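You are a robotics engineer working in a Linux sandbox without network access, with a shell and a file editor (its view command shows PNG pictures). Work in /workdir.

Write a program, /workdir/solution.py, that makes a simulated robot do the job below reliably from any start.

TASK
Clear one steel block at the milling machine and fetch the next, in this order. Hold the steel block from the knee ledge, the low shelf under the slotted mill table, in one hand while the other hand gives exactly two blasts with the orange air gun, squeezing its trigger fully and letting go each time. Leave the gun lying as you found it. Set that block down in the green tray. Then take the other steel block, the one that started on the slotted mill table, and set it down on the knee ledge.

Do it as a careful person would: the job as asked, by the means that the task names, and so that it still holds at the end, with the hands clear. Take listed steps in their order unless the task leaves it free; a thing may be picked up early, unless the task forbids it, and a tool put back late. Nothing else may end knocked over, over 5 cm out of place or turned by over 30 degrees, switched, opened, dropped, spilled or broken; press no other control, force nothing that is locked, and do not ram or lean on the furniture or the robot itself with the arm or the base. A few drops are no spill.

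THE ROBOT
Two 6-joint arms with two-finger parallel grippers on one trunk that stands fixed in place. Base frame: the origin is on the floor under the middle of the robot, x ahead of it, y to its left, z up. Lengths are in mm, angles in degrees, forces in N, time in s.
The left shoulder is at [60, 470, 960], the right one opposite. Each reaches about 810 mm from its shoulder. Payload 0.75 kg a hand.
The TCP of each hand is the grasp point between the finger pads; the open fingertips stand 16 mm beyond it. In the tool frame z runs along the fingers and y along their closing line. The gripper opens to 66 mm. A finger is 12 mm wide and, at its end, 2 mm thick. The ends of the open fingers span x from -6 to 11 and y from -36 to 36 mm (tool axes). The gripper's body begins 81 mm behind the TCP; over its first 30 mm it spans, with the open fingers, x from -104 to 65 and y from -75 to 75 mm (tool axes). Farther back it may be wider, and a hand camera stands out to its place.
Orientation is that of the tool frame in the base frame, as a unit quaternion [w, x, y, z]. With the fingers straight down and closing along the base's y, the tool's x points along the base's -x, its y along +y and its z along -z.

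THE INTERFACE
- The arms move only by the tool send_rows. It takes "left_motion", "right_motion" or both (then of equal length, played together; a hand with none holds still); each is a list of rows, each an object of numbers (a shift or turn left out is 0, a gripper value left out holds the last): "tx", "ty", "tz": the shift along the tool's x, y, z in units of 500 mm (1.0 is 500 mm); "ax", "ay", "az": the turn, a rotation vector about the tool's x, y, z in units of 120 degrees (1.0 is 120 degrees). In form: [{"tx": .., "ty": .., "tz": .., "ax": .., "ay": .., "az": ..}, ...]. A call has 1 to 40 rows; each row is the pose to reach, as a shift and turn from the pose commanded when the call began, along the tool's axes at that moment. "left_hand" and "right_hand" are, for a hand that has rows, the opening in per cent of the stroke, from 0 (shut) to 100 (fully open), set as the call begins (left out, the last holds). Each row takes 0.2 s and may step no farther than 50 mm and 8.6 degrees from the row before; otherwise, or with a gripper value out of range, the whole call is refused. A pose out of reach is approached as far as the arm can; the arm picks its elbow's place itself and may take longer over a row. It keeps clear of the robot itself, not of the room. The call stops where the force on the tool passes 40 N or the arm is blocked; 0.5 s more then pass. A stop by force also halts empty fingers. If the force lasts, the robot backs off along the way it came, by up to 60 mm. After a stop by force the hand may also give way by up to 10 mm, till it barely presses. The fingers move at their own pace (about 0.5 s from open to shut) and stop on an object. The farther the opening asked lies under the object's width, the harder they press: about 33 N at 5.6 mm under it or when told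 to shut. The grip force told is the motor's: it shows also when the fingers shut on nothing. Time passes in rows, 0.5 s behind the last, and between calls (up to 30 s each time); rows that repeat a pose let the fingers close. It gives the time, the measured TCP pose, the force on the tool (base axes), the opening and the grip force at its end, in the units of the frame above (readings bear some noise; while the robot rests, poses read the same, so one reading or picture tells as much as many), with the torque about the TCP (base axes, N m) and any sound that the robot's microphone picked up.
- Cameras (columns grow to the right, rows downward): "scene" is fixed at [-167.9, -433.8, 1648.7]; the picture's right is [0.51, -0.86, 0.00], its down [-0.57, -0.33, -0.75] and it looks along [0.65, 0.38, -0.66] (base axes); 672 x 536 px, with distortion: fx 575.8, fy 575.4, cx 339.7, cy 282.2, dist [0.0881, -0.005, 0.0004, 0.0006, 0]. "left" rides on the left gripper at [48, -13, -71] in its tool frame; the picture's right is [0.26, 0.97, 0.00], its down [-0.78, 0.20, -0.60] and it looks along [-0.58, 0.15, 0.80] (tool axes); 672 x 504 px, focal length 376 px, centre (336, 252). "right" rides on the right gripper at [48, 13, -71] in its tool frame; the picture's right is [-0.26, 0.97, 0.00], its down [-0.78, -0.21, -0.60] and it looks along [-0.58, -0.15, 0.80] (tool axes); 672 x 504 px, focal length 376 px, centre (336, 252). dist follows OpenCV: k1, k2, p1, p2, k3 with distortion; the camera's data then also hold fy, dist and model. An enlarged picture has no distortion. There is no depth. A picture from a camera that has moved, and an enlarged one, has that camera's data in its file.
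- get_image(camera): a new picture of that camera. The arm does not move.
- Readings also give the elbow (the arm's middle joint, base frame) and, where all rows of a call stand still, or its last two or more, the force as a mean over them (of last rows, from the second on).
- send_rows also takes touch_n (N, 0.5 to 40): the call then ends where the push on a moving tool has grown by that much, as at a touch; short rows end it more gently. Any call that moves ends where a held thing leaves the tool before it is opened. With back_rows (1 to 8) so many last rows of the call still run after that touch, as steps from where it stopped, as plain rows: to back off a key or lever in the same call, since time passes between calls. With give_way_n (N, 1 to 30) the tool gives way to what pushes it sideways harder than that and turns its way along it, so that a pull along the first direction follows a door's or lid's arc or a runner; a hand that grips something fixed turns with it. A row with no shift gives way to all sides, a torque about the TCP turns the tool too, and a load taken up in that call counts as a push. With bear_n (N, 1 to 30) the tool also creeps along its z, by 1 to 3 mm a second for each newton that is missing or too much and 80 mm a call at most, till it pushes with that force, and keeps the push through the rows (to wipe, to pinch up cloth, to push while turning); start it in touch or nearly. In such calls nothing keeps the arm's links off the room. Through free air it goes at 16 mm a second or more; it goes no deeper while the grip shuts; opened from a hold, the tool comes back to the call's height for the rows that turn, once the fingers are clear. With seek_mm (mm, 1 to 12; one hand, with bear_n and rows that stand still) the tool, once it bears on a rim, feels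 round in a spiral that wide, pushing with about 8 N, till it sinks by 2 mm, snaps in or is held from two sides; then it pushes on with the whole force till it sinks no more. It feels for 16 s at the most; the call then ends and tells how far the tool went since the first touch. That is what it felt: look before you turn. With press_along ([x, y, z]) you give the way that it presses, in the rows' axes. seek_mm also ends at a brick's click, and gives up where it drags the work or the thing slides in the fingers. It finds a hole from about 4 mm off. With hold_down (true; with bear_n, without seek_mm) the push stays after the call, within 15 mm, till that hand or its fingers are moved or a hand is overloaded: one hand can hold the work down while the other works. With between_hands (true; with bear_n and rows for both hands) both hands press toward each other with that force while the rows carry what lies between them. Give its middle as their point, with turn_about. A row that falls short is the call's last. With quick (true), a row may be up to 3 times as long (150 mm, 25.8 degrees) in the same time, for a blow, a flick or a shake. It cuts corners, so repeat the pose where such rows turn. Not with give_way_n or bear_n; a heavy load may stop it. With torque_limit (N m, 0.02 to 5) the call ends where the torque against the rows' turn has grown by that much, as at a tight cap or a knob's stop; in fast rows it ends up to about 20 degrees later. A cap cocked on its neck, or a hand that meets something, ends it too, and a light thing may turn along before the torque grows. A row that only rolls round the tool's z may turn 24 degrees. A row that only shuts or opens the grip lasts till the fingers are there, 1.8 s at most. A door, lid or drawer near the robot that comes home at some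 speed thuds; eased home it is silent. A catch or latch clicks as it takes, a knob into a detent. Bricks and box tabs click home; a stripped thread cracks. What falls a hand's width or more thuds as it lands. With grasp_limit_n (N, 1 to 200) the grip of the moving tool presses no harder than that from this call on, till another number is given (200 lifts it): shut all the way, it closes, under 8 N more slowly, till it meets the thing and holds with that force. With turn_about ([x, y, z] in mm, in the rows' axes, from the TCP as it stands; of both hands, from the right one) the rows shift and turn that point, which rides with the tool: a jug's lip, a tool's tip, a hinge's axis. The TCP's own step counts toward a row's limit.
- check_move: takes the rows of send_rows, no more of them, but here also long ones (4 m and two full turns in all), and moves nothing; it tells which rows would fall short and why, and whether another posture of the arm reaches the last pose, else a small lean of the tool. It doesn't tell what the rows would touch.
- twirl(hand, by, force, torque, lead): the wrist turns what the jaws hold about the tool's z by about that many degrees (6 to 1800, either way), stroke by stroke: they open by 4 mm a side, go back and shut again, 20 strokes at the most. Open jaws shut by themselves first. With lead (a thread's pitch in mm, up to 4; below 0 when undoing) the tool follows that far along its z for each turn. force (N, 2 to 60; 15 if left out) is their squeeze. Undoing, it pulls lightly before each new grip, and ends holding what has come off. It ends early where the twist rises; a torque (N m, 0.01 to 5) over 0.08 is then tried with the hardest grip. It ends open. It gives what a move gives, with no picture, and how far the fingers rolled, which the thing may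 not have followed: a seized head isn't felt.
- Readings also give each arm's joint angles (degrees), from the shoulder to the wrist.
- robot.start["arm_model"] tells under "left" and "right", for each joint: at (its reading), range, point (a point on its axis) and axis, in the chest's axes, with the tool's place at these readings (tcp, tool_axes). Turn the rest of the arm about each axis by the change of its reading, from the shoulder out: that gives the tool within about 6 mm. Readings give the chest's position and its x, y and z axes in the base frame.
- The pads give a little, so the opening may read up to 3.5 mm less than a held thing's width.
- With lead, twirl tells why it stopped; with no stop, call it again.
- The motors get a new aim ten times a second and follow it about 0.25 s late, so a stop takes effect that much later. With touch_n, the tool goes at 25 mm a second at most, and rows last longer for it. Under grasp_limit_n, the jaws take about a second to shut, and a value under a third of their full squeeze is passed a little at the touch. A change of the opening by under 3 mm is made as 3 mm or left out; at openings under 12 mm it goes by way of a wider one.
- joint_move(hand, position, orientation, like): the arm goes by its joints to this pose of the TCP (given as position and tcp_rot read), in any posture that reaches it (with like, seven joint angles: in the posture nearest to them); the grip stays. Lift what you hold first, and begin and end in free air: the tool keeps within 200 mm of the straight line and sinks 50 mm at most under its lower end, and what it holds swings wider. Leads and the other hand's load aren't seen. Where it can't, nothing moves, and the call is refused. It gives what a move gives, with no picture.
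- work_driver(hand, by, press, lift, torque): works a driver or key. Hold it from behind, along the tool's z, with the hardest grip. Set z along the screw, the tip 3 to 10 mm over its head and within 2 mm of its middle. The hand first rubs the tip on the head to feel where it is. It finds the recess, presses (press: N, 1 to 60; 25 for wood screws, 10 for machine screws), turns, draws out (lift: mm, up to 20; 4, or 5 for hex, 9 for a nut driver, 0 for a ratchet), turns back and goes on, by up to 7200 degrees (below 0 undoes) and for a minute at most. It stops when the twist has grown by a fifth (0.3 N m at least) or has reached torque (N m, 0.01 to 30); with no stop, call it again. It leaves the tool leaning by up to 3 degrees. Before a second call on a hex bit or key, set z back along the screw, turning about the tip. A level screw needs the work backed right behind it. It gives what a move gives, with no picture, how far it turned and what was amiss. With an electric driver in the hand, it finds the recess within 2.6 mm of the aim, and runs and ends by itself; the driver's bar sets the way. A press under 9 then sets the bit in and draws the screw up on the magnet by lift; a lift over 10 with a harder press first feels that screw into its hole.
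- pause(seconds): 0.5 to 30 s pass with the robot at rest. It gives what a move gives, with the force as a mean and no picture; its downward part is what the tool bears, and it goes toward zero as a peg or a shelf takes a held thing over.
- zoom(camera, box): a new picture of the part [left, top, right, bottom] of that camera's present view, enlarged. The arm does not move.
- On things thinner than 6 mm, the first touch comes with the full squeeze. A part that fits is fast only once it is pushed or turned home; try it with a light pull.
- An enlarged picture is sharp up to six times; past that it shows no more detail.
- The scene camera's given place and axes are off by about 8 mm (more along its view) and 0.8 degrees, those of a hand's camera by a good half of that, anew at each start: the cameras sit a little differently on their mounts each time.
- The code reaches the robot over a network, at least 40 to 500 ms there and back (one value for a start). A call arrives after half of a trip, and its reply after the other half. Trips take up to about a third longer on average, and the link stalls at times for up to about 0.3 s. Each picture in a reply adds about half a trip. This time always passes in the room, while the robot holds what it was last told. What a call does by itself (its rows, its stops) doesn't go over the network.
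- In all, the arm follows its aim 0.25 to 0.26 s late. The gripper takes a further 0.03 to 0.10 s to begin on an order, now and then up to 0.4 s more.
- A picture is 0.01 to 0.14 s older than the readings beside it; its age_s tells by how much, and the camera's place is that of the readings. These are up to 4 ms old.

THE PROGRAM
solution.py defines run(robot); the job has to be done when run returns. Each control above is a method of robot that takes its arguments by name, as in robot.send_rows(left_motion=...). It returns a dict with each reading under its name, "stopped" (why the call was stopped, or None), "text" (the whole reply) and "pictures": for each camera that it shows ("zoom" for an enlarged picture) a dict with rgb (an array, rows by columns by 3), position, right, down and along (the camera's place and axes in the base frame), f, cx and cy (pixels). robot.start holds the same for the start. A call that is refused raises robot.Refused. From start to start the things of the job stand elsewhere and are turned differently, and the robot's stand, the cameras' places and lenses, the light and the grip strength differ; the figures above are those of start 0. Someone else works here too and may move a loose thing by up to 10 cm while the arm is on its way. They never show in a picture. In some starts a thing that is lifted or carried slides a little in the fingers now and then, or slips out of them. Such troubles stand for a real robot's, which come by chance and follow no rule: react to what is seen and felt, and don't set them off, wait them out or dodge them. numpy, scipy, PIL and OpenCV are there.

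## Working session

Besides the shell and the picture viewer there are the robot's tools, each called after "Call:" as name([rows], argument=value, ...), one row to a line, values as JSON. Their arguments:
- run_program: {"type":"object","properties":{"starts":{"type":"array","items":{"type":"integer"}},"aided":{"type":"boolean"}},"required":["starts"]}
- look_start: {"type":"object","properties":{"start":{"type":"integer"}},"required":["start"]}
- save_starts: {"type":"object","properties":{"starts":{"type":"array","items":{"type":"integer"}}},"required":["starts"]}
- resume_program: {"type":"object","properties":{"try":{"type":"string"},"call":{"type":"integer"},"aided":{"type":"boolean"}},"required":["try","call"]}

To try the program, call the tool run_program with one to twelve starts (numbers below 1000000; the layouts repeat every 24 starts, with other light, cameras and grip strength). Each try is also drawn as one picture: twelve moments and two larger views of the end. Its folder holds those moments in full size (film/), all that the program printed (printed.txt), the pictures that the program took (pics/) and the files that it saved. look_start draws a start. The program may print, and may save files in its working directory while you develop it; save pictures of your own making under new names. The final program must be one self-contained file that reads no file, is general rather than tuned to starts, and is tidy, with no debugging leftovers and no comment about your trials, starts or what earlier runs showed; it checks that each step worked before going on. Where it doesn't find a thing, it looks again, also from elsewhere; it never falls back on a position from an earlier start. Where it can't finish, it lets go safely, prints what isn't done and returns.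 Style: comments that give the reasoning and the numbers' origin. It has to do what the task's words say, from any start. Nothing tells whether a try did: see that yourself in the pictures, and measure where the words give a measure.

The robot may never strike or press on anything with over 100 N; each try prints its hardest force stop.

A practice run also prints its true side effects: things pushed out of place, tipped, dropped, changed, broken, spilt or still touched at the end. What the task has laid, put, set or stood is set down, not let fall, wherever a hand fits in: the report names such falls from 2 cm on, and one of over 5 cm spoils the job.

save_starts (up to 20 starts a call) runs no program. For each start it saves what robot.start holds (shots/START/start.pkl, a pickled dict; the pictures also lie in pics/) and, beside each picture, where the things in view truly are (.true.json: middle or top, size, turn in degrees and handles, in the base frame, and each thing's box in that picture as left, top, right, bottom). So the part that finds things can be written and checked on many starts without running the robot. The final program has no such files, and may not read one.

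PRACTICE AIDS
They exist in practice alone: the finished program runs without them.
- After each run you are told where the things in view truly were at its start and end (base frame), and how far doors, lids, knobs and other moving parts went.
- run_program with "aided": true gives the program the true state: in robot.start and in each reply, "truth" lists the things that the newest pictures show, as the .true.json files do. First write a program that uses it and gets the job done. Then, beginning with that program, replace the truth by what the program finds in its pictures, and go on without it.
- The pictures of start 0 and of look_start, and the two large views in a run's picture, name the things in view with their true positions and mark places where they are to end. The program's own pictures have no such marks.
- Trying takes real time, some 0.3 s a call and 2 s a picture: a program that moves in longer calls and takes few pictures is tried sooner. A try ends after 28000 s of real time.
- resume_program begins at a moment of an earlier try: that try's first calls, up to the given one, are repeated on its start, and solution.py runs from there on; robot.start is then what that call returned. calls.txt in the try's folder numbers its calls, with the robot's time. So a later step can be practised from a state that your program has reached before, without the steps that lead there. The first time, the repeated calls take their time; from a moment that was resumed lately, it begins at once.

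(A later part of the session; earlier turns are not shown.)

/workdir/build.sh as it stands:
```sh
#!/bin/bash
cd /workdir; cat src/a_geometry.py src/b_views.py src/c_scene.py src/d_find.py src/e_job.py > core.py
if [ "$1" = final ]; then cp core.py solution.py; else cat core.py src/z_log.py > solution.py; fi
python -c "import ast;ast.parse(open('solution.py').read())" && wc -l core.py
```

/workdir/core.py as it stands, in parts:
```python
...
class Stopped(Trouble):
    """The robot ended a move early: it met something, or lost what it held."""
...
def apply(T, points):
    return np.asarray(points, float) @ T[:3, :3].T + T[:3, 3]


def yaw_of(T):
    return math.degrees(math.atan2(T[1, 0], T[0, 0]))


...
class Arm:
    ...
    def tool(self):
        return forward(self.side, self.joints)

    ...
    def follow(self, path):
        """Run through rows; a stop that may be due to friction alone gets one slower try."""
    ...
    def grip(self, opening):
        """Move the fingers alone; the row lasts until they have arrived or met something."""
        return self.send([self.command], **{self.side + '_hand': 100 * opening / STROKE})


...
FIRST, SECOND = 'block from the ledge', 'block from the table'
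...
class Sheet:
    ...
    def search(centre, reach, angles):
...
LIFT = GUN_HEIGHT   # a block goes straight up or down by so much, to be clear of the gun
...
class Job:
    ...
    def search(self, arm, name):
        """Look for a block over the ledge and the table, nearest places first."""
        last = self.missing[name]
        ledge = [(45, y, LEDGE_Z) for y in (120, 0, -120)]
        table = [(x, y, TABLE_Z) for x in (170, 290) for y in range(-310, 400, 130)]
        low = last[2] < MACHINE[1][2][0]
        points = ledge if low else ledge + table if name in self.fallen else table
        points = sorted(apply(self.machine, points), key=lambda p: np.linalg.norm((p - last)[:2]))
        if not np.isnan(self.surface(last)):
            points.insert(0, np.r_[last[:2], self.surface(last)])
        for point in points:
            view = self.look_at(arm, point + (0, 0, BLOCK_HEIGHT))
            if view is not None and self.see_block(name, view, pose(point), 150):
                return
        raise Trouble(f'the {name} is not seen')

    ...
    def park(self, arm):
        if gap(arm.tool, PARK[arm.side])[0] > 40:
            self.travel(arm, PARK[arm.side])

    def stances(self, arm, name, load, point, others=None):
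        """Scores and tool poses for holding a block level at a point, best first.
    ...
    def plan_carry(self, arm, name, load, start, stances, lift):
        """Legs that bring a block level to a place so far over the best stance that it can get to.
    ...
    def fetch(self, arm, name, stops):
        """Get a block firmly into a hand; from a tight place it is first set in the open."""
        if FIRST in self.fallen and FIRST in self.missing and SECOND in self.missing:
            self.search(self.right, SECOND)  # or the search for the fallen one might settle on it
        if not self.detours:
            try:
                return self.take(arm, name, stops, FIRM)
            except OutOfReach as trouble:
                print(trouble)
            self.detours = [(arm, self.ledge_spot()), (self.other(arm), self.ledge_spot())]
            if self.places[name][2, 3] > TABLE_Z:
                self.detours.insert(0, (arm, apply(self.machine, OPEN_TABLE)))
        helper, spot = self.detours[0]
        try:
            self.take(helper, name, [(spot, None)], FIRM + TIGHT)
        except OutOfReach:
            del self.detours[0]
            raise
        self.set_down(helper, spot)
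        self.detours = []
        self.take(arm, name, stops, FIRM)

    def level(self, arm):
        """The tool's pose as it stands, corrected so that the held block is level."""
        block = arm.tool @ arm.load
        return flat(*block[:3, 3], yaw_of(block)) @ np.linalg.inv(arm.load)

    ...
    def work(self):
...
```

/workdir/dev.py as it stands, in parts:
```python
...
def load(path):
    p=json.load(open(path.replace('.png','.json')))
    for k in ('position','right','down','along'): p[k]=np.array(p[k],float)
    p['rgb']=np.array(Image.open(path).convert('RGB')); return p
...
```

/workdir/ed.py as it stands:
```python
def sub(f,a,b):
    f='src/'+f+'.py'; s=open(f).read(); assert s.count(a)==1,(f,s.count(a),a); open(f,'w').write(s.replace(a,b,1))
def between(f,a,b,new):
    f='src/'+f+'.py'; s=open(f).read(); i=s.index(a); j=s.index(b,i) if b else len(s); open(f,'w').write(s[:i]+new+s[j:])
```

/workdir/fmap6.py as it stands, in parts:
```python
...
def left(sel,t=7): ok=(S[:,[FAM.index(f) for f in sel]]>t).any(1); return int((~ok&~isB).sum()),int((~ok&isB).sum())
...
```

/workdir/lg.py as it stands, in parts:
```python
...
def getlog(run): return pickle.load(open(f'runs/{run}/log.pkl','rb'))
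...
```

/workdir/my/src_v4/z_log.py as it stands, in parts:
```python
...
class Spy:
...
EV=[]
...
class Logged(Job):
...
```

Call:
run_program(starts=[3])

```text
start 3: the program ran to its end; ended at 1593 s after 640 calls; force stops 0; side effects: none; picture: runs/023_start3/film.png
truly, at the start (base frame, mm): half-chamfered steel block middle [392.0, 15.0, 746.0], turned -76.0 degrees; orange air gun trigger middle [417.0, -184.0, 738.0], turned to -0.0 degrees (shut 0.0, open 14.0); green tray top [560.0, 155.0, 942.0], turned -91.0 degrees; raw steel block middle [593.0, -322.0, 958.0], turned -82.0 degrees; mill knee ledge top [400.0, -125.0, 728.0], turned -90.0 degrees; saddle lock lever middle [463.0, -322.0, 805.0], turned to 0.0 degrees (shut 0.0, open 70.0); table lock lever middle [470.0, 15.0, 815.0], turned to 0.0 degrees (shut 0.0, open 70.0); flat file middle [631.0, -526.0, 947.0], turned -94.0 degrees; green tray middle [560.0, 155.0, 954.0], turned -90.0 degrees; spindle middle [625.0, -120.0, 1168.0], turned to 0.0 degrees (shut 0.0, open 360.0); mill table middle [599.0, -96.0, 911.0], slid to 0.0 (shut -60.0, open 60.0); air blow gun middle [402.0, -151.0, 739.0], turned -94.0 degrees; quill middle [625.0, -120.0, 1292.0], slid to -0.0 (shut 0.0, open 60.0); saddle middle [615.0, -125.0, 806.0], slid to 0.0 (shut -20.0, open 40.0); cross feed handwheel middle [306.0, -123.0, 645.0], turned to 0.0 degrees (shut 0.0, open 360.0)
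truly, at the end (base frame, mm): half-chamfered steel block middle [561.0, 158.0, 962.0], turned 0.0 degrees; orange air gun trigger middle [418.0, -187.0, 738.0], turned to -0.0 degrees (shut 0.0, open 14.0); green tray top [560.0, 155.0, 942.0], turned -91.0 degrees; raw steel block middle [388.0, 12.0, 746.0], turned -150.0 degrees; mill knee ledge top [400.0, -125.0, 728.0], turned -90.0 degrees; flat file middle [631.0, -526.0, 947.0], turned -94.0 degrees; saddle lock lever middle [463.0, -322.0, 805.0], turned to 0.0 degrees (shut 0.0, open 70.0); green tray middle [560.0, 155.0, 954.0], turned -90.0 degrees; right table handwheel middle [578.0, -636.0, 858.0], turned to 0.0 degrees (shut 0.0, open 360.0)
truly, parts that move: orange air gun trigger turns from 0 (shut) to 14 (open) degrees: -0 at the start, -0 to 14 on the way, -0 at the end; saddle lock lever turns from 0 (shut) to 70 (open) degrees: 0 at the start, 0 to 0 on the way, 0 at the end; table lock lever turns from 0 (shut) to 70 (open) degrees: 0 at the start, 0 to 0.1 on the way, 0.1 at the end; spindle turns from 0 (shut) to 360 (open) degrees: 0 at the start, 0 to 0 on the way, 0 at the end; mill table slides from -60 (shut) to 60 (open) mm: 0 at the start, 0 to 0 on the way, 0 at the end; quill slides from 0 (shut) to 60 (open) mm: -0 at the start, -0 to -0 on the way, -0 at the end; saddle slides from -20 (shut) to 40 (open) mm: 0 at the start, 0 to 0 on the way, 0 at the end; cross feed handwheel turns from 0 (shut) to 360 (open) degrees: 0 at the start, 0 to 0 on the way, 0 at the end
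ledge (0, 56, 10) lean 45 w 42.0->42.0 off [ 6. -8.]
ledge (0, 56, 20) lean 39 w 42.0->42.0 off [ 3. -4.]
ledge (-15, 66, 10) lean 45 w 42.4->42.0 off [ 2. -5.]
ledge (-15, 66, 20) w 0.0 the left arm stopped in row 1 (left hand): the held thing left the tool; the commanded pose is now the measured one
the block from the ledge is not in the left hand
ledge (15, 66, 10) lean 45 w 42.2->42.0 off [ 4. -5.]
ledge (15, 66, 20) lean 27 w 41.8->41.8 off [ 3. -5.]
ledge (-25, 66, 0) lean 33 w 41.8->41.8 off [-2. -4.]
ledge (-25, 66, 10) lean 33 w 42.0->42.0 off [ 5. -4.]
ledge (25, 66, 0) lean 51 w 42.0->42.0 off [ 1. -0.]
ledge (25, 66, 10) w 55.9 the left hand has no clear grasp for the block from the ledge
table (0, 56, 10) lean 33 w 41.8->41.8 off [ 3. -0.]
table (0, 56, 20) lean 39 w 41.8->41.8 off [2. 1.]
table (-15, 66, 10) lean 33 w 42.0->41.8 off [-0.  0.]
table (-15, 66, 20) lean 39 w 42.0->41.8 off [ 4. -3.]
table (15, 66, 10) lean 33 w 42.0->41.8 off [ 3. -1.]
table (15, 66, 20) lean 39 w 41.8->41.8 off [ 5. -3.]
table (-25, 66, 0) lean 39 w 42.0->42.0 off [-0.  0.]
table (-25, 66, 10) lean 33 w 42.0->42.0 off [0. 1.]
table (25, 66, 0) lean 33 w 42.0->42.0 off [0. 0.]
table (25, 66, 10) lean 33 w 42.0->42.0 off [ 0. -3.]
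Done.
```

```bash
cd /workdir && python - <<'E'
from ed import *
sub('e_job','''        if FIRST in self.fallen and FIRST in self.missing and SECOND in self.missing:
            self.search(self.right, SECOND)  # or the search for the fallen one might settle on it
''','')
sub('e_job','''        points = ledge if low else ledge + table if name in self.fallen else table
''','''        if name == FIRST and not low and SECOND in self.missing:
            self.search(self.right, SECOND)  # so that the one is not taken for the other
            self.park(self.right)
        points = ledge if low else ledge + table if name in self.fallen else table
''')
E
./build.sh final; cat > my/z_drop.py <<'E'

class Drop(Job):
    """Test build: opens the hand once on the way of each block, to exercise the recovery."""
    def carry(s,arm,point,others=None):
        name,_=s.held[arm.side]
        if others is None and name in s.todo:
            share=s.todo.pop(name)
            legs,T,_=s.plan_carry(arm,name,arm.load,s.level(arm),s.stances(arm,name,arm.load,point,None),LIFT)
            rows=sum(legs,[]); arm.follow(rows[:max(1,int(share*len(rows)))])
            print('drop',name[-5:],apply(np.linalg.inv(s.machine),(arm.tool@arm.load)[:3,3]).round())
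            arm.grip(50); arm.grip(0); raise Stopped('dropped')
        return super().carry(arm,point,others)
    def see_block(s,name,*a):
        ok=super().see_block(name,*a)
        if name in s.fallen: s.seen.append(apply(np.linalg.inv(s.machine),s.places[name][:3,3]).round().astype(int).tolist() if ok else 0)
        return ok
def run(robot):
    rng=np.random.default_rng(int(robot.start['pictures']['left']['rgb'].sum()))
    j=Drop(robot); j.seen=[]; j.todo={FIRST:rng.uniform(.15,.9),SECOND:rng.uniform(.3,.9)}; j.work(); print(j.seen)
E
cat core.py my/z_drop.py > solution.py
```

```text
1318 core.py
```

Call:
run_program(starts=[0,1,7,12,15,16])

```text
start 0: the program ran to its end; ended at 500 s after 170 calls; force stops 0; side effects: block knee tipped; block table was dropped, not set down; raw steel block was let fall 20 cm into its place; picture: runs/024_start0/film.png
truly, at the start (base frame, mm): half-chamfered steel block middle [392.0, 65.0, 746.0], turned -76.0 degrees; orange air gun trigger middle [417.0, -134.0, 738.0], turned to -0.0 degrees (shut 0.0, open 14.0); green tray top [560.0, 206.0, 942.0], turned -91.0 degrees; raw steel block middle [636.0, -374.0, 958.0], turned -77.0 degrees; mill knee ledge top [400.0, -75.0, 728.0], turned -90.0 degrees; left table handwheel middle [558.0, 486.0, 873.0], turned to 0.0 degrees (shut 0.0, open 360.0); mains switch middle [458.0, -125.0, 1422.0], turned to 90.0 degrees (shut 0.0, open 90.0); spindle middle [625.0, -70.0, 1168.0], turned to 0.0 degrees (shut 0.0, open 360.0); quill lock lever middle [593.0, -198.0, 1332.0], turned to 0.0 degrees (shut 0.0, open 80.0); green tray middle [560.0, 206.0, 954.0], turned -90.0 degrees; saddle lock lever middle [463.0, -272.0, 805.0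], turned to 0.0 degrees (shut 0.0, open 70.0); quill middle [625.0, -70.0, 1292.0], slid to -0.0 (shut 0.0, open 60.0); speed dial middle [458.0, -125.0, 1475.0], turned to 0.0 degrees (shut -50.0, open 50.0); mill table middle [599.0, -46.0, 911.0], slid to 0.0 (shut -60.0, open 60.0); air blow gun middle [402.0, -101.0, 739.0], turned -94.0 degrees; flat file middle [631.0, -476.0, 947.0], turned -94.0 degrees
truly, at the end (base frame, mm): half-chamfered steel block middle [564.0, 209.0, 962.0], turned -180.0 degrees; orange air gun trigger middle [416.0, -140.0, 738.0], turned to -0.0 degrees (shut 0.0, open 14.0); green tray top [560.0, 206.0, 942.0], turned -91.0 degrees; raw steel block middle [395.0, 67.0, 746.0], turned -59.0 degrees; mill knee ledge top [400.0, -75.0, 728.0], turned -90.0 degrees; flat file middle [631.0, -476.0, 947.0], turned -94.0 degrees; left table handwheel middle [558.0, 486.0, 873.0], turned to 0.0 degrees (shut 0.0, open 360.0); green tray middle [560.0, 206.0, 954.0], turned -90.0 degrees; saddle lock lever middle [463.0, -272.0, 805.0], turned to 0.0 degrees (shut 0.0, open 70.0); right table handwheel middle [578.0, -586.0, 858.0], turned to 0.0 degrees (shut 0.0, open 360.0); quill lock lever middle [593.0, -198.0, 1332.0], turned to 0.0 degrees (shut 0.0, open 80.0)
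truly, parts that move: orange air gun trigger turns from 0 (shut) to 14 (open) degrees: -0 at the start, -0 to 14 on the way, -0 at the end; left table handwheel turns from 0 (shut) to 360 (open) degrees: 0 at the start, 0 to 0 on the way, 0 at the end; mains switch turns from 0 (shut) to 90 (open) degrees: 90 at the start, 90 to 90 on the way, 90 at the end; spindle turns from 0 (shut) to 360 (open) degrees: 0 at the start, 0 to 0 on the way, 0 at the end; quill lock lever turns from 0 (shut) to 80 (open) degrees: 0 at the start, 0 to 0 on the way, 0 at the end; saddle lock lever turns from 0 (shut) to 70 (open) degrees: 0 at the start, 0 to 0 on the way, 0 at the end; quill slides from 0 (shut) to 60 (open) mm: -0 at the start, -0 to -0 on the way, -0 at the end; speed dial turns from -50 (shut) to 50 (open) degrees: 0 at the start, 0 to 0 on the way, 0 at the end
drop ledge [  83.  136. 1001.]
dropped
the block from the ledge is not in the left hand
drop table [ 43. 132. 965.]
dropped
the block from the table is not in the right hand
Done.
[[80, 87, 746], [81, 88, 746], [216, 279, 962], [41, 129, 746], [41, 128, 746], [46, 136, 746]]

start 1: the program ran to its end; ended at 407 s after 143 calls; force stops 0; side effects: block table tipped; block table was dropped, not set down; raw steel block was let fall 24 cm into its place; picture: runs/024_start1/film.png
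truly, at the start (base frame, mm): half-chamfered steel block middle [413.0, -29.0, 746.0], turned 77.0 degrees; orange air gun trigger middle [417.0, -234.0, 738.0], turned to -0.0 degrees (shut 0.0, open 14.0); green tray top [560.0, 105.0, 942.0], turned -91.0 degrees; raw steel block middle [633.0, -313.0, 958.0], turned -175.0 degrees; mill knee ledge top [400.0, -175.0, 728.0], turned -90.0 degrees; left table handwheel middle [558.0, 385.0, 873.0], turned to 0.0 degrees (shut 0.0, open 360.0); mains switch middle [458.0, -225.0, 1422.0], turned to 90.0 degrees (shut 0.0, open 90.0); spindle middle [625.0, -170.0, 1168.0], turned to 0.0 degrees (shut 0.0, open 360.0); quill lock lever middle [593.0, -298.0, 1332.0], turned to 0.0 degrees (shut 0.0, open 80.0); saddle lock lever middle [463.0, -372.0, 805.0], turned to 0.0 degrees (shut 0.0, open 70.0); quill middle [625.0, -170.0, 1292.0], slid to -0.0 (shut 0.0, open 60.0); speed dial middle [458.0, -225.0, 1475.0], turned to 0.0 degrees (shut -50.0, open 50.0); mill table middle [599.0, -146.0, 911.0], slid to 0.0 (shut -60.0, open 60.0); air blow gun middle [402.0, -201.0, 739.0], turned -94.0 degrees; flat file middle [631.0, -576.0, 947.0], turned -94.0 degrees; table lock lever middle [470.0, -35.0, 815.0], turned to 0.0 degrees (shut 0.0, open 70.0)
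truly, at the end (base frame, mm): half-chamfered steel block middle [566.0, 102.0, 962.0], turned 69.0 degrees; orange air gun trigger middle [417.0, -238.0, 738.0], turned to -0.0 degrees (shut 0.0, open 14.0); green tray top [560.0, 105.0, 942.0], turned -91.0 degrees; raw steel block middle [448.0, -166.0, 748.0], turned -28.0 degrees; mill knee ledge top [400.0, -175.0, 728.0], turned -90.0 degrees; flat file middle [631.0, -576.0, 947.0], turned -94.0 degrees; left table handwheel middle [558.0, 385.0, 873.0], turned to 0.0 degrees (shut 0.0, open 360.0); saddle lock lever middle [463.0, -372.0, 805.0], turned to 0.0 degrees (shut 0.0, open 70.0); quill lock lever middle [593.0, -298.0, 1332.0], turned to 0.0 degrees (shut 0.0, open 80.0); mains switch middle [458.0, -225.0, 1422.0], turned to 90.0 degrees (shut 0.0, open 90.0); spindle middle [625.0, -170.0, 1168.0], turned to 0.0 degrees (shut 0.0, open 360.0); speed dial middle [458.0, -225.0, 1475.0], turned to 0.0 degrees (shut -50.0, open 50.0)
truly, parts that move: orange air gun trigger turns from 0 (shut) to 14 (open) degrees: -0 at the start, -0 to 14 on the way, -0 at the end; left table handwheel turns from 0 (shut) to 360 (open) degrees: 0 at the start, 0 to 0 on the way, 0 at the end; mains switch turns from 0 (shut) to 90 (open) degrees: 90 at the start, 90 to 90 on the way, 90 at the end; spindle turns from 0 (shut) to 360 (open) degrees: 0 at the start, 0 to 0 on the way, 0 at the end; quill lock lever turns from 0 (shut) to 80 (open) degrees: 0 at the start, 0 to 0 on the way, 0 at the end; saddle lock lever turns from 0 (shut) to 70 (open) degrees: 0 at the start, 0 to 0 on the way, 0 at the end; quill slides from 0 (shut) to 60 (open) mm: -0 at the start, -0 to -0 on the way, -0 at the end; speed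 dial turns from -50 (shut) to 50 (open) degrees: 0 at the start, 0 to 0 on the way, 0 at the end
drop ledge [ 44. 135. 827.]
dropped
the block from the ledge is not in the left hand
drop table [ 148.   42. 1014.]
dropped
the block from the table is not in the right hand
the right hand has no clear grasp for the block from the table
the right hand has no clear grasp for the block from the table
the right hand has no clear grasp for the block from the table
the left hand has no clear grasp for the block from the table
the right hand has no clear grasp for the block from the table
the right hand has no clear grasp for the block from the table
the right hand has no clear grasp for the block from the table
Not done: setting the block from the table on the ledge
[[45, 134, 746], [44, 133, 746], [215, 275, 962], [191, 103, 961]]

start 7: the program ran to its end; ended at 504 s after 179 calls; force stops 0; side effects: block knee tipped; block knee on the floor; block knee was dropped, not set down; picture: runs/024_start7/film.png
truly, at the start (base frame, mm): half-chamfered steel block middle [385.0, -25.0, 746.0], turned -74.0 degrees; orange air gun trigger middle [417.0, -234.0, 738.0], turned to -0.0 degrees (shut 0.0, open 14.0); green tray top [560.0, 106.0, 942.0], turned -91.0 degrees; raw steel block middle [623.0, -333.0, 958.0], turned -55.0 degrees; mill knee ledge top [400.0, -175.0, 728.0], turned -90.0 degrees; left table handwheel middle [558.0, 386.0, 873.0], turned to 0.0 degrees (shut 0.0, open 360.0); spindle middle [625.0, -170.0, 1168.0], turned to 0.0 degrees (shut 0.0, open 360.0); quill lock lever middle [593.0, -298.0, 1332.0], turned to 0.0 degrees (shut 0.0, open 80.0); saddle lock lever middle [463.0, -372.0, 805.0], turned to 0.0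 degrees (shut 0.0, open 70.0); quill middle [625.0, -170.0, 1292.0], slid to -0.0 (shut 0.0, open 60.0); mill table middle [599.0, -146.0, 911.0], slid to 0.0 (shut -60.0, open 60.0); air blow gun middle [402.0, -201.0, 739.0], turned -94.0 degrees; flat file middle [631.0, -576.0, 947.0], turned -94.0 degrees; table lock lever middle [470.0, -35.0, 815.0], turned to 0.0 degrees (shut 0.0, open 70.0); green tray middle [560.0, 106.0, 954.0], turned -90.0 degrees
truly, at the end (base frame, mm): half-chamfered steel block middle [952.0, 1087.0, 21.0], turned -79.0 degrees; orange air gun trigger middle [417.0, -238.0, 738.0], turned to -0.0 degrees (shut 0.0, open 14.0); green tray top [560.0, 106.0, 942.0], turned -91.0 degrees; raw steel block middle [623.0, -333.0, 958.0], turned -55.0 degrees; mill knee ledge top [400.0, -175.0, 728.0], turned -90.0 degrees; flat file middle [631.0, -576.0, 947.0], turned -94.0 degrees; left table handwheel middle [558.0, 386.0, 873.0], turned to 0.0 degrees (shut 0.0, open 360.0); saddle lock lever middle [463.0, -372.0, 805.0], turned to 0.0 degrees (shut 0.0, open 70.0); quill lock lever middle [593.0, -298.0, 1332.0], turned to 0.0 degrees (shut 0.0, open 80.0); spindle middle [625.0, -170.0, 1168.0], turned to 0.0 degrees (shut 0.0, open 360.0); green tray middle [560.0, 106.0, 954.0], turned -90.0 degrees
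truly, parts that move: orange air gun trigger turns from 0 (shut) to 14 (open) degrees: -0 at the start, -0 to 14 on the way, -0 at the end; left table handwheel turns from 0 (shut) to 360 (open) degrees: 0 at the start, 0 to 0 on the way, 0 at the end; spindle turns from 0 (shut) to 360 (open) degrees: 0 at the start, 0 to 0 on the way, 0 at the end; quill lock lever turns from 0 (shut) to 80 (open) degrees: 0 at the start, 0 to 0 on the way, 0 at the end; saddle lock lever turns from 0 (shut) to 70 (open) degrees: 0 at the start, 0 to 0 on the way, 0 at the end; quill slides from 0 (shut) to 60 (open) mm: -0 at the start, -0 to -0 on the way, -0 at the end; mill table slides from -60 (shut) to 60 (open) mm: 0 at the start, 0 to 0 on the way, 0 at the end; table lock lever turns from 0 (shut) to 70 (open) degrees: 0 at the start, 0 to 0 on the way, 0 at the end
drop ledge [109. 207. 998.]
dropped
the block from the ledge is not in the left hand
the block from the ledge is not seen
the block from the ledge is not seen
the block from the ledge is not seen
the block from the ledge is not seen
the block from the ledge is not seen
Not done: setting the block from the ledge in the tray; setting the block from the table on the ledge
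[0, 0, 0, 0, 0, 0, 0, 0, 0, 0, 0, 0, 0, 0, 0, 0, 0, 0, 0, 0, 0, 0, 0, 0, 0, 0, 0, 0, 0, 0]

start 12: the program ran to its end; ended at 369 s after 116 calls; force stops 0; side effects: block knee tipped; block knee on the floor; block knee was dropped, not set down; picture: runs/024_start12/film.png
truly, at the start (base frame, mm): half-chamfered steel block middle [386.0, 72.0, 746.0], turned 179.0 degrees; orange air gun trigger middle [417.0, -134.0, 738.0], turned to -0.0 degrees (shut 0.0, open 14.0); green tray top [560.0, 205.0, 942.0], turned -91.0 degrees; raw steel block middle [505.0, -307.0, 958.0], turned -38.0 degrees; mill knee ledge top [400.0, -75.0, 728.0], turned -90.0 degrees; left table handwheel middle [558.0, 485.0, 873.0], turned to 0.0 degrees (shut 0.0, open 360.0); mains switch middle [458.0, -125.0, 1422.0], turned to 90.0 degrees (shut 0.0, open 90.0); spindle middle [625.0, -70.0, 1168.0], turned to 0.0 degrees (shut 0.0, open 360.0); quill lock lever middle [593.0, -198.0, 1332.0], turned to 0.0 degrees (shut 0.0, open 80.0); green tray middle [560.0, 205.0, 954.0], turned -90.0 degrees; saddle lock lever middle [463.0, -272.0, 805.0], turned to 0.0 degrees (shut 0.0, open 70.0); quill middle [625.0, -70.0, 1292.0], slid to -0.0 (shut 0.0, open 60.0); mill table middle [599.0, -46.0, 911.0], slid to 0.0 (shut -60.0, open 60.0); air blow gun middle [402.0, -101.0, 739.0], turned -94.0 degrees; table lock lever middle [470.0, 65.0, 815.0], turned to 0.0 degrees (shut 0.0, open 70.0); flat file middle [631.0, -476.0, 947.0], turned -94.0 degrees
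truly, at the end (base frame, mm): orange air gun trigger middle [415.0, -139.0, 738.0], turned to -0.0 degrees (shut 0.0, open 14.0); green tray top [560.0, 205.0, 942.0], turned -91.0 degrees; raw steel block middle [505.0, -307.0, 958.0], turned -38.0 degrees; mill knee ledge top [400.0, -75.0, 728.0], turned -90.0 degrees; flat file middle [631.0, -476.0, 947.0], turned -94.0 degrees; left table handwheel middle [558.0, 485.0, 873.0], turned to 0.0 degrees (shut 0.0, open 360.0); green tray middle [560.0, 205.0, 954.0], turned -90.0 degrees; saddle lock lever middle [463.0, -272.0, 805.0], turned to 0.0 degrees (shut 0.0, open 70.0); right table handwheel middle [578.0, -586.0, 858.0], turned to 0.0 degrees (shut 0.0, open 360.0); quill lock lever middle [593.0, -198.0, 1332.0], turned to 0.0 degrees (shut 0.0, open 80.0)
truly, parts that move: orange air gun trigger turns from 0 (shut) to 14 (open) degrees: -0 at the start, -0 to 14 on the way, -0 at the end; left table handwheel turns from 0 (shut) to 360 (open) degrees: 0 at the start, 0 to 0 on the way, 0 at the end; mains switch turns from 0 (shut) to 90 (open) degrees: 90 at the start, 90 to 90 on the way, 90 at the end; spindle turns from 0 (shut) to 360 (open) degrees: 0 at the start, 0 to 0 on the way, 0 at the end; quill lock lever turns from 0 (shut) to 80 (open) degrees: 0 at the start, 0 to 0 on the way, 0 at the end; saddle lock lever turns from 0 (shut) to 70 (open) degrees: 0 at the start, 0 to 0 on the way, 0 at the end; quill slides from 0 (shut) to 60 (open) mm: -0 at the start, -0 to -0 on the way, -0 at the end; mill table slides from -60 (shut) to 60 (open) mm: 0 at the start, 0 to 0 on the way, 0 at the end
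drop ledge [ 42. 138. 885.]
dropped
the block from the ledge is not in the left hand
the left hand has no clear grasp for the block from the ledge
the left hand has no clear grasp for the block from the ledge
the left hand has no clear grasp for the block from the ledge
the right hand has no clear grasp for the block from the ledge
the left hand has no clear grasp for the block from the ledge
the left hand has no clear grasp for the block from the ledge
the left hand has no clear grasp for the block from the ledge
Not done: setting the block from the ledge in the tray; setting the block from the table on the ledge
[0, 0, [196, 121, 961], 0, [257, 132, 961], [250, 128, 961]]

start 15: the program ran to its end; ended at 477 s after 159 calls; force stops 0; side effects: block table was dropped, not set down; raw steel block was let fall 16 cm into its place; picture: runs/024_start15/film.png
truly, at the start (base frame, mm): half-chamfered steel block middle [388.0, 72.0, 746.0], turned -154.0 degrees; orange air gun trigger middle [417.0, -134.0, 738.0], turned to -0.0 degrees (shut 0.0, open 14.0); green tray top [560.0, 206.0, 942.0], turned -91.0 degrees; raw steel block middle [560.0, -299.0, 958.0], turned -127.0 degrees; mill knee ledge top [400.0, -75.0, 728.0], turned -90.0 degrees; spindle middle [625.0, -70.0, 1168.0], turned to 0.0 degrees (shut 0.0, open 360.0); quill lock lever middle [593.0, -198.0, 1332.0], turned to 0.0 degrees (shut 0.0, open 80.0); green tray middle [560.0, 206.0, 954.0], turned -90.0 degrees; table lock lever middle [470.0, 65.0, 815.0], turned to 0.0 degrees (shut 0.0, open 70.0); saddle lock lever middle [463.0, -272.0, 805.0], turned to 0.0 degrees (shut 0.0, open 70.0); quill middle [625.0, -70.0, 1292.0], slid to -0.0 (shut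 0.0, open 60.0); mill table middle [599.0, -46.0, 911.0], slid to 0.0 (shut -60.0, open 60.0); air blow gun middle [402.0, -101.0, 739.0], turned -94.0 degrees; flat file middle [631.0, -476.0, 947.0], turned -94.0 degrees
truly, at the end (base frame, mm): half-chamfered steel block middle [568.0, 204.0, 962.0], turned -179.0 degrees; orange air gun trigger middle [416.0, -137.0, 738.0], turned to -0.0 degrees (shut 0.0, open 14.0); green tray top [560.0, 206.0, 942.0], turned -91.0 degrees; raw steel block middle [397.0, 67.0, 746.0], turned -59.0 degrees; mill knee ledge top [400.0, -75.0, 728.0], turned -90.0 degrees; flat file middle [631.0, -476.0, 947.0], turned -94.0 degrees; green tray middle [560.0, 206.0, 954.0], turned -90.0 degrees; saddle lock lever middle [463.0, -272.0, 805.0], turned to 0.0 degrees (shut 0.0, open 70.0); right table handwheel middle [578.0, -586.0, 858.0], turned to 0.0 degrees (shut 0.0, open 360.0); quill lock lever middle [593.0, -198.0, 1332.0], turned to 0.0 degrees (shut 0.0, open 80.0)
truly, parts that move: orange air gun trigger turns from 0 (shut) to 14 (open) degrees: -0 at the start, -0 to 14 on the way, -0 at the end; spindle turns from 0 (shut) to 360 (open) degrees: 0 at the start, 0 to 0 on the way, 0 at the end; quill lock lever turns from 0 (shut) to 80 (open) degrees: 0 at the start, 0 to 0 on the way, 0 at the end; table lock lever turns from 0 (shut) to 70 (open) degrees: 0 at the start, 0 to 0 on the way, 0 at the end; saddle lock lever turns from 0 (shut) to 70 (open) degrees: 0 at the start, 0 to 0 on the way, 0 at the end; quill slides from 0 (shut) to 60 (open) mm: -0 at the start, -0 to -0 on the way, -0 at the end; mill table slides from -60 (shut) to 60 (open) mm: 0 at the start, 0 to 0 on the way, 0 at the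 end; left table handwheel turns from 0 (shut) to 360 (open) degrees: 0 at the start, 0 to 0 on the way, 0 at the end
drop ledge [ 45. 139. 892.]
dropped
the block from the ledge is not in the left hand
drop table [ 41. 136. 921.]
dropped
the block from the table is not in the right hand
Done.
[[45, 138, 746], [45, 138, 746], [216, 279, 962], [41, 136, 746], [41, 136, 746], [46, 141, 746]]

start 16: the program ran to its end; ended at 774 s after 219 calls; force stops 0; side effects: block table tipped; block knee tipped; block table on the floor; block table was dropped, not set down; picture: runs/024_start16/film.png
truly, at the start (base frame, mm): half-chamfered steel block middle [422.0, 76.0, 746.0], turned 10.0 degrees; orange air gun trigger middle [417.0, -134.0, 738.0], turned to -0.0 degrees (shut 0.0, open 14.0); green tray top [560.0, 206.0, 942.0], turned -91.0 degrees; raw steel block middle [661.0, -284.0, 958.0], turned 75.0 degrees; mill knee ledge top [400.0, -75.0, 728.0], turned -90.0 degrees; table lock lever middle [470.0, 65.0, 815.0], turned to 0.0 degrees (shut 0.0, open 70.0); saddle lock lever middle [463.0, -272.0, 805.0], turned to 0.0 degrees (shut 0.0, open 70.0); green tray middle [560.0, 206.0, 954.0], turned -90.0 degrees; air blow gun middle [402.0, -101.0, 739.0], turned -94.0 degrees; spindle middle [625.0, -70.0, 1168.0], turned to 0.0 degrees (shut 0.0, open 360.0); mill table middle [599.0, -46.0, 911.0], slid to 0.0 (shut -60.0, open 60.0); mains switch middle [458.0, -125.0, 1422.0], turned to 90.0 degrees (shut 0.0, open 90.0); quill lock lever middle [593.0, -198.0, 1332.0], turned to 0.0 degrees (shut 0.0, open 80.0); quill middle [625.0, -70.0, 1292.0], slid to -0.0 (shut 0.0, open 60.0); saddle middle [615.0, -75.0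, 806.0], slid to 0.0 (shut -20.0, open 40.0); flat file middle [631.0, -476.0, 947.0], turned -94.0 degrees
truly, at the end (base frame, mm): half-chamfered steel block middle [564.0, 208.0, 965.0], turned -106.0 degrees; orange air gun trigger middle [427.0, -132.0, 738.0], turned to -0.0 degrees (shut 0.0, open 14.0); green tray top [560.0, 206.0, 942.0], turned -91.0 degrees; mill knee ledge top [400.0, -75.0, 728.0], turned -90.0 degrees; flat file middle [631.0, -476.0, 947.0], turned -94.0 degrees; left table handwheel middle [558.0, 486.0, 873.0], turned to 0.0 degrees (shut 0.0, open 360.0); green tray middle [560.0, 206.0, 954.0], turned -90.0 degrees; saddle lock lever middle [463.0, -272.0, 805.0], turned to 0.0 degrees (shut 0.0, open 70.0); right table handwheel middle [578.0, -586.0, 858.0], turned to 0.0 degrees (shut 0.0, open 360.0); quill lock lever middle [593.0, -198.0, 1332.0], turned to 0.0 degrees (shut 0.0, open 80.0)
truly, parts that move: orange air gun trigger turns from 0 (shut) to 14 (open) degrees: -0 at the start, -0 to 14 on the way, -0 at the end; table lock lever turns from 0 (shut) to 70 (open) degrees: 0 at the start, 0 to 0 on the way, 0 at the end; saddle lock lever turns from 0 (shut) to 70 (open) degrees: 0 at the start, 0 to 0 on the way, 0 at the end; spindle turns from 0 (shut) to 360 (open) degrees: 0 at the start, 0 to 0 on the way, 0 at the end; mill table slides from -60 (shut) to 60 (open) mm: 0 at the start, 0 to 0 on the way, 0 at the end; mains switch turns from 0 (shut) to 90 (open) degrees: 90 at the start, 90 to 90 on the way, 90 at the end; quill lock lever turns from 0 (shut) to 80 (open) degrees: 0 at the start, 0 to 0 on the way, 0 at the end; quill slides from 0 (shut) to 60 (open) mm: -0 at the start, -0 to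 -0 on the way, -0 at the end
drop ledge [ 124.  139. 1009.]
dropped
the block from the ledge is not in the left hand
drop table [ 143.  -17. 1007.]
dropped
the block from the table is not in the right hand
the right hand has no clear grasp for the block from the table
the right hand has no clear grasp for the block from the table
the right hand has no clear grasp for the block from the table
the block from the table is not seen
the block from the table is not seen
the block from the table is not seen
Not done: setting the block from the table on the ledge
[0, 0, [8, 94, 746], [9, 95, 749], [9, 95, 749], [216, 281, 965], [194, 96, 961], 0, 0, 0, 0, 0, 0, 0, 0, 0, 0, 0, 0, 0, 0, 0, 0, 0, 0, 0, 0, 0, 0]
```

```bash
cd /workdir && cat > my/z_drop2.py <<'E'

class Drop(Logged):
    """Test build: opens the hand once on the way of each block, to exercise the recovery."""
    def carry(s,arm,point,others=None):
        name,_=s.held[arm.side]
        if others is None and name in s.todo:
            share=s.todo.pop(name)
            legs,T,_=s.plan_carry(arm,name,arm.load,s.level(arm),s.stances(arm,name,arm.load,point,None),LIFT)
            rows=sum(legs,[]); arm.follow(rows[:max(1,int(share*len(rows)))])
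            print('drop',name[-5:],apply(np.linalg.inv(s.machine),(arm.tool@arm.load)[:3,3]).round())
            arm.grip(50); arm.grip(0); raise Stopped('dropped')
        return super().carry(arm,point,others)
def run(robot):
    rng=np.random.default_rng(int(robot.start['pictures']['left']['rgb'].sum()))
    spy=Spy(robot); Logged.spy=spy; j=Drop(spy); j.views=[]; j.cal=[]; j.todo={FIRST:rng.uniform(.15,.9),SECOND:rng.uniform(.3,.9)}
    j.work()
    pickle.dump(dict(views=[{k:x for k,x in v.__dict__.items() if k not in('features','rays','free')} for v in j.views],calls=spy.calls,cal=j.cal,ev=EV,truth0=spy.truth0,machine=j.machine),open('log.pkl','wb'))
E
cat core.py src/z_log.py my/z_drop2.py > solution.py; grep -n "drop\|grip" runs/024_start16/printed.txt | head -3; python - <<'E'
import json
print(json.load(open(sorted(__import__('glob').glob('/workdir/runs/024_start16/pics/*left.json'))[-1])))
E
```

```text
1:drop ledge [ 124.  139. 1009.]
2:dropped
4:drop table [ 143.  -17. 1007.]
{'position': [389.4, -81.8, 1018.9], 'right': [-0.8541, -0.4657, 0.2312], 'down': [-0.4922, 0.8676, -0.071], 'along': [-0.1675, -0.1745, -0.9704], 'f': 375.5, 'cx': 336.0, 'cy': 252.0, 'age_s': 0.136}
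```

Call:
run_program(starts=[16,12,1])

```text
start 16: the program ran to its end; ended at 741 s after 240 calls; force stops 0; side effects: block table on the floor; block table was dropped, not set down; picture: runs/025_start16/film.png
truly, at the start (base frame, mm): half-chamfered steel block middle [422.0, 76.0, 746.0], turned 10.0 degrees; orange air gun trigger middle [417.0, -134.0, 738.0], turned to -0.0 degrees (shut 0.0, open 14.0); green tray top [560.0, 206.0, 942.0], turned -91.0 degrees; raw steel block middle [661.0, -284.0, 958.0], turned 75.0 degrees; mill knee ledge top [400.0, -75.0, 728.0], turned -90.0 degrees; table lock lever middle [470.0, 65.0, 815.0], turned to 0.0 degrees (shut 0.0, open 70.0); saddle lock lever middle [463.0, -272.0, 805.0], turned to 0.0 degrees (shut 0.0, open 70.0); green tray middle [560.0, 206.0, 954.0], turned -90.0 degrees; air blow gun middle [402.0, -101.0, 739.0], turned -94.0 degrees; spindle middle [625.0, -70.0, 1168.0], turned to 0.0 degrees (shut 0.0, open 360.0); mill table middle [599.0, -46.0, 911.0], slid to 0.0 (shut -60.0, open 60.0); mains switch middle [458.0, -125.0, 1422.0], turned to 90.0 degrees (shut 0.0, open 90.0); quill lock lever middle [593.0, -198.0, 1332.0], turned to 0.0 degrees (shut 0.0, open 80.0); quill middle [625.0, -70.0, 1292.0], slid to -0.0 (shut 0.0, open 60.0); saddle middle [615.0, -75.0, 806.0], slid to 0.0 (shut -20.0, open 40.0); flat file middle [631.0, -476.0, 947.0], turned -94.0 degrees
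truly, at the end (base frame, mm): half-chamfered steel block middle [564.0, 206.0, 962.0], turned -10.0 degrees; orange air gun trigger middle [407.0, -131.0, 738.0], turned to -0.0 degrees (shut 0.0, open 14.0); green tray top [560.0, 206.0, 942.0], turned -91.0 degrees; raw steel block middle [338.0, 325.0, 18.0], turned -80.0 degrees; mill knee ledge top [400.0, -75.0, 728.0], turned -90.0 degrees; flat file middle [631.0, -476.0, 947.0], turned -94.0 degrees; left table handwheel middle [558.0, 486.0, 873.0], turned to 0.0 degrees (shut 0.0, open 360.0); green tray middle [560.0, 206.0, 954.0], turned -90.0 degrees; saddle lock lever middle [463.0, -272.0, 805.0], turned to 0.0 degrees (shut 0.0, open 70.0); right table handwheel middle [578.0, -586.0, 858.0], turned to 0.0 degrees (shut 0.0, open 360.0); quill lock lever middle [593.0, -198.0, 1332.0], turned to 0.0 degrees (shut 0.0, open 80.0)
truly, parts that move: orange air gun trigger turns from 0 (shut) to 14 (open) degrees: -0 at the start, -0 to 14 on the way, -0 at the end; table lock lever turns from 0 (shut) to 70 (open) degrees: 0 at the start, 0 to 0 on the way, 0 at the end; saddle lock lever turns from 0 (shut) to 70 (open) degrees: 0 at the start, 0 to 0 on the way, 0 at the end; spindle turns from 0 (shut) to 360 (open) degrees: 0 at the start, 0 to 0 on the way, 0 at the end; mill table slides from -60 (shut) to 60 (open) mm: 0 at the start, 0 to 0 on the way, 0 at the end; mains switch turns from 0 (shut) to 90 (open) degrees: 90 at the start, 90 to 90 on the way, 90 at the end; quill lock lever turns from 0 (shut) to 80 (open) degrees: 0 at the start, 0 to 0 on the way, 0 at the end; quill slides from 0 (shut) to 60 (open) mm: -0 at the start, -0 to -0 on the way, -0 at the end
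drop ledge [ 45. 136. 846.]
dropped
the block from the ledge is not in the left hand
drop table [  64.   94. 1015.]
dropped
the block from the table is not in the right hand
the block from the table is not seen
the block from the table is not seen
the block from the table is not seen
the block from the table is not seen
the block from the table is not seen
Not done: setting the block from the table on the ledge

start 12: the program ran to its end; ended at 414 s after 157 calls; force stops 0; side effects: block table was dropped, not set down; raw steel block was let fall 11 cm into its place; picture: runs/025_start12/film.png
truly, at the start (base frame, mm): half-chamfered steel block middle [386.0, 72.0, 746.0], turned 179.0 degrees; orange air gun trigger middle [417.0, -134.0, 738.0], turned to -0.0 degrees (shut 0.0, open 14.0); green tray top [560.0, 205.0, 942.0], turned -91.0 degrees; raw steel block middle [505.0, -307.0, 958.0], turned -38.0 degrees; mill knee ledge top [400.0, -75.0, 728.0], turned -90.0 degrees; left table handwheel middle [558.0, 485.0, 873.0], turned to 0.0 degrees (shut 0.0, open 360.0); mains switch middle [458.0, -125.0, 1422.0], turned to 90.0 degrees (shut 0.0, open 90.0); spindle middle [625.0, -70.0, 1168.0], turned to 0.0 degrees (shut 0.0, open 360.0); quill lock lever middle [593.0, -198.0, 1332.0], turned to 0.0 degrees (shut 0.0, open 80.0); green tray middle [560.0, 205.0, 954.0], turned -90.0 degrees; saddle lock lever middle [463.0, -272.0, 805.0], turned to 0.0 degrees (shut 0.0, open 70.0); quill middle [625.0, -70.0, 1292.0], slid to -0.0 (shut 0.0, open 60.0); mill table middle [599.0, -46.0, 911.0], slid to 0.0 (shut -60.0, open 60.0); air blow gun middle [402.0, -101.0, 739.0], turned -94.0 degrees; table lock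 lever middle [470.0, 65.0, 815.0], turned to 0.0 degrees (shut 0.0, open 70.0); flat file middle [631.0, -476.0, 947.0], turned -94.0 degrees
truly, at the end (base frame, mm): half-chamfered steel block middle [566.0, 206.0, 962.0], turned 179.0 degrees; orange air gun trigger middle [416.0, -138.0, 738.0], turned to -0.0 degrees (shut 0.0, open 14.0); green tray top [560.0, 205.0, 942.0], turned -91.0 degrees; raw steel block middle [398.0, 65.0, 746.0], turned 31.0 degrees; mill knee ledge top [400.0, -75.0, 728.0], turned -90.0 degrees; flat file middle [631.0, -476.0, 947.0], turned -94.0 degrees; left table handwheel middle [558.0, 485.0, 873.0], turned to 0.0 degrees (shut 0.0, open 360.0); green tray middle [560.0, 205.0, 954.0], turned -90.0 degrees; saddle lock lever middle [463.0, -272.0, 805.0], turned to 0.0 degrees (shut 0.0, open 70.0); right table handwheel middle [578.0, -586.0, 858.0], turned to 0.0 degrees (shut 0.0, open 360.0); quill lock lever middle [593.0, -198.0, 1332.0], turned to 0.0 degrees (shut 0.0, open 80.0)
truly, parts that move: orange air gun trigger turns from 0 (shut) to 14 (open) degrees: -0 at the start, -0 to 14 on the way, -0 at the end; left table handwheel turns from 0 (shut) to 360 (open) degrees: 0 at the start, 0 to 0 on the way, 0 at the end; mains switch turns from 0 (shut) to 90 (open) degrees: 90 at the start, 90 to 90 on the way, 90 at the end; spindle turns from 0 (shut) to 360 (open) degrees: 0 at the start, 0 to 0 on the way, 0 at the end; quill lock lever turns from 0 (shut) to 80 (open) degrees: 0 at the start, 0 to 0 on the way, 0 at the end; saddle lock lever turns from 0 (shut) to 70 (open) degrees: 0 at the start, 0 to 0 on the way, 0 at the end; quill slides from 0 (shut) to 60 (open) mm: -0 at the start, -0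 to -0 on the way, -0 at the end; mill table slides from -60 (shut) to 60 (open) mm: 0 at the start, 0 to 0 on the way, 0 at the end
drop ledge [ 42. 138. 937.]
dropped
the block from the ledge is not in the left hand
drop table [ 43. 137. 869.]
dropped
the block from the table is not in the right hand
Done.

start 1: the program ran to its end; ended at 469 s after 184 calls; force stops 5, the hardest at 40 N; side effects: block table was dropped, not set down; raw steel block was let fall 21 cm into its place; picture: runs/025_start1/film.png
truly, at the start (base frame, mm): half-chamfered steel block middle [413.0, -29.0, 746.0], turned 77.0 degrees; orange air gun trigger middle [417.0, -234.0, 738.0], turned to -0.0 degrees (shut 0.0, open 14.0); green tray top [560.0, 105.0, 942.0], turned -91.0 degrees; raw steel block middle [633.0, -313.0, 958.0], turned -175.0 degrees; mill knee ledge top [400.0, -175.0, 728.0], turned -90.0 degrees; left table handwheel middle [558.0, 385.0, 873.0], turned to 0.0 degrees (shut 0.0, open 360.0); mains switch middle [458.0, -225.0, 1422.0], turned to 90.0 degrees (shut 0.0, open 90.0); spindle middle [625.0, -170.0, 1168.0], turned to 0.0 degrees (shut 0.0, open 360.0); quill lock lever middle [593.0, -298.0, 1332.0], turned to 0.0 degrees (shut 0.0, open 80.0); saddle lock lever middle [463.0, -372.0, 805.0], turned to 0.0 degrees (shut 0.0, open 70.0); quill middle [625.0, -170.0, 1292.0], slid to -0.0 (shut 0.0, open 60.0); speed dial middle [458.0, -225.0, 1475.0], turned to 0.0 degrees (shut -50.0, open 50.0); mill table middle [599.0, -146.0, 911.0], slid to 0.0 (shut -60.0, open 60.0); air blow gun middle [402.0, -201.0, 739.0], turned -94.0 degrees; flat file middle [631.0, -576.0, 947.0], turned -94.0 degrees; table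 lock lever middle [470.0, -35.0, 815.0], turned to 0.0 degrees (shut 0.0, open 70.0)
truly, at the end (base frame, mm): half-chamfered steel block middle [562.0, 105.0, 962.0], turned 69.0 degrees; orange air gun trigger middle [427.0, -232.0, 740.0], turned to -0.0 degrees (shut 0.0, open 14.0); green tray top [560.0, 105.0, 942.0], turned -91.0 degrees; raw steel block middle [401.0, -129.0, 753.0], turned 47.0 degrees; mill knee ledge top [400.0, -175.0, 728.0], turned -90.0 degrees; flat file middle [631.0, -576.0, 947.0], turned -94.0 degrees; left table handwheel middle [558.0, 385.0, 873.0], turned to 0.0 degrees (shut 0.0, open 360.0); saddle lock lever middle [463.0, -372.0, 805.0], turned to 0.0 degrees (shut 0.0, open 70.0); quill lock lever middle [593.0, -298.0, 1332.0], turned to 0.0 degrees (shut 0.0, open 80.0); mains switch middle [458.0, -225.0, 1422.0], turned to 90.0 degrees (shut 0.0, open 90.0); spindle middle [625.0, -170.0, 1168.0], turned to 0.0 degrees (shut 0.0, open 360.0); speed dial middle [458.0, -225.0, 1475.0], turned to 0.0 degrees (shut -50.0, open 50.0)
truly, parts that move: orange air gun trigger turns from 0 (shut) to 14 (open) degrees: -0 at the start, -0 to 14 on the way, -0 at the end; left table handwheel turns from 0 (shut) to 360 (open) degrees: 0 at the start, 0 to 0 on the way, 0 at the end; mains switch turns from 0 (shut) to 90 (open) degrees: 90 at the start, 90 to 90 on the way, 90 at the end; spindle turns from 0 (shut) to 360 (open) degrees: 0 at the start, 0 to 0 on the way, 0 at the end; quill lock lever turns from 0 (shut) to 80 (open) degrees: 0 at the start, 0 to 0 on the way, 0 at the end; saddle lock lever turns from 0 (shut) to 70 (open) degrees: 0 at the start, 0 to 0 on the way, 0 at the end; quill slides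 from 0 (shut) to 60 (open) mm: -0 at the start, -0 to -0 on the way, -0 at the end; speed dial turns from -50 (shut) to 50 (open) degrees: 0 at the start, 0 to 0 on the way, 0 at the end
drop ledge [ 45. 136. 855.]
dropped
the block from the ledge is not in the left hand
the left hand has no clear grasp for the block from the ledge
the left arm stopped in row 10 (left hand): the force on the tool passed its limit at 40 N (the readings are from after the stop); the commanded pose is now the measured one
the left arm stopped in row 7 (left hand): the force on the tool passed its limit at 40 N (the readings are from after the stop); the commanded pose is now the measured one
drop table [ 147.   45. 1017.]
dropped
the block from the table is not in the right hand
the right hand has no clear grasp for the block from the table
the right hand has no clear grasp for the block from the table
the right hand has no clear grasp for the block from the table
the left hand has no clear grasp for the block from the table
the right hand has no clear grasp for the block from the table
the right hand has no clear grasp for the block from the table
the right hand has no clear grasp for the block from the table
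Not done: setting the block from the table on the ledge
```

```bash
cd /workdir && OMP_NUM_THREADS=1 python - <<'E'
from lg import *
run='025_start1'; L=getlog(run); Mi=np.linalg.inv(L['machine'])
for n,c,name,q,T,_ in L['ev']:
    if n=='find_block' and c>60: print(c,round(q,2),apply(Mi,T[:3,3]).round(),round(yaw_of(T)),end=' | ')
print()
for i,(n,k,r) in enumerate(L['calls']):
    if r.get('stopped'):
        h='left' if 'left_motion' in k else 'right'
        print(i,len(k[h+'_motion']),r['stopped'][:30],apply(Mi,r[h+'_position']).round(),r[h+'_force'],r[h+'_joint angles'],r[h+'_gripper_width'])
print([(k,v['call']) for k,v in enumerate(L['views'])][16:])
E
```

```text
77 0.71 [105.  98. 746.] -3 | 82 0.74 [105.  96. 746.] -2 | 113 0.66 [ 47. 132. 746.] -34 | 117 0.88 [ 48. 131. 746.] -38 | 141 0.82 [213. 281. 962.] -20 | 147 0.87 [ 283. -140.  958.] 4 | 151 0.85 [ 283. -138.  958.] 6 | 166 0.41 [195. 109. 958.] 0 | 166 0.58 [192. 105. 961.] -88 | 
67 3 stopped in row 3 (left hand):  [ 33. 135. 800.] [2.0, -5.3, -0.5] [66.8, 47.5, 0.0, 75.3, -47.2, 39.7, -104.2] 41.8
88 3 stopped in row 3 (left hand):  [ 71.  90. 767.] [-1.2, 4.1, 0.3] [68.5, 62.7, 0.0, 62.6, -80.7, 41.3, -72.4] 41.8
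89 12 stopped in row 10 (left hand): [ 72.  92. 768.] [1.7, -4.5, -2.2] [68.5, 62.7, 0.0, 62.7, -81.0, 41.9, -72.1] 41.8
93 14 stopped in row 6 (left hand):  [ 60. 101. 762.] [-6.9, 18.3, 5.4] [68.4, 59.6, 0.0, 71.1, -89.7, 38.1, -62.8] 41.8
94 33 stopped in row 7 (left hand):  [ 60.  99. 766.] [-0.1, 1.4, 0.0] [68.4, 59.1, 0.0, 71.8, -91.6, 37.4, -61.4] 41.8
[(16, 64), (17, 77), (18, 82), (19, 113), (20, 117), (21, 129), (22, 141), (23, 147), (24, 151), (25, 166)]
```

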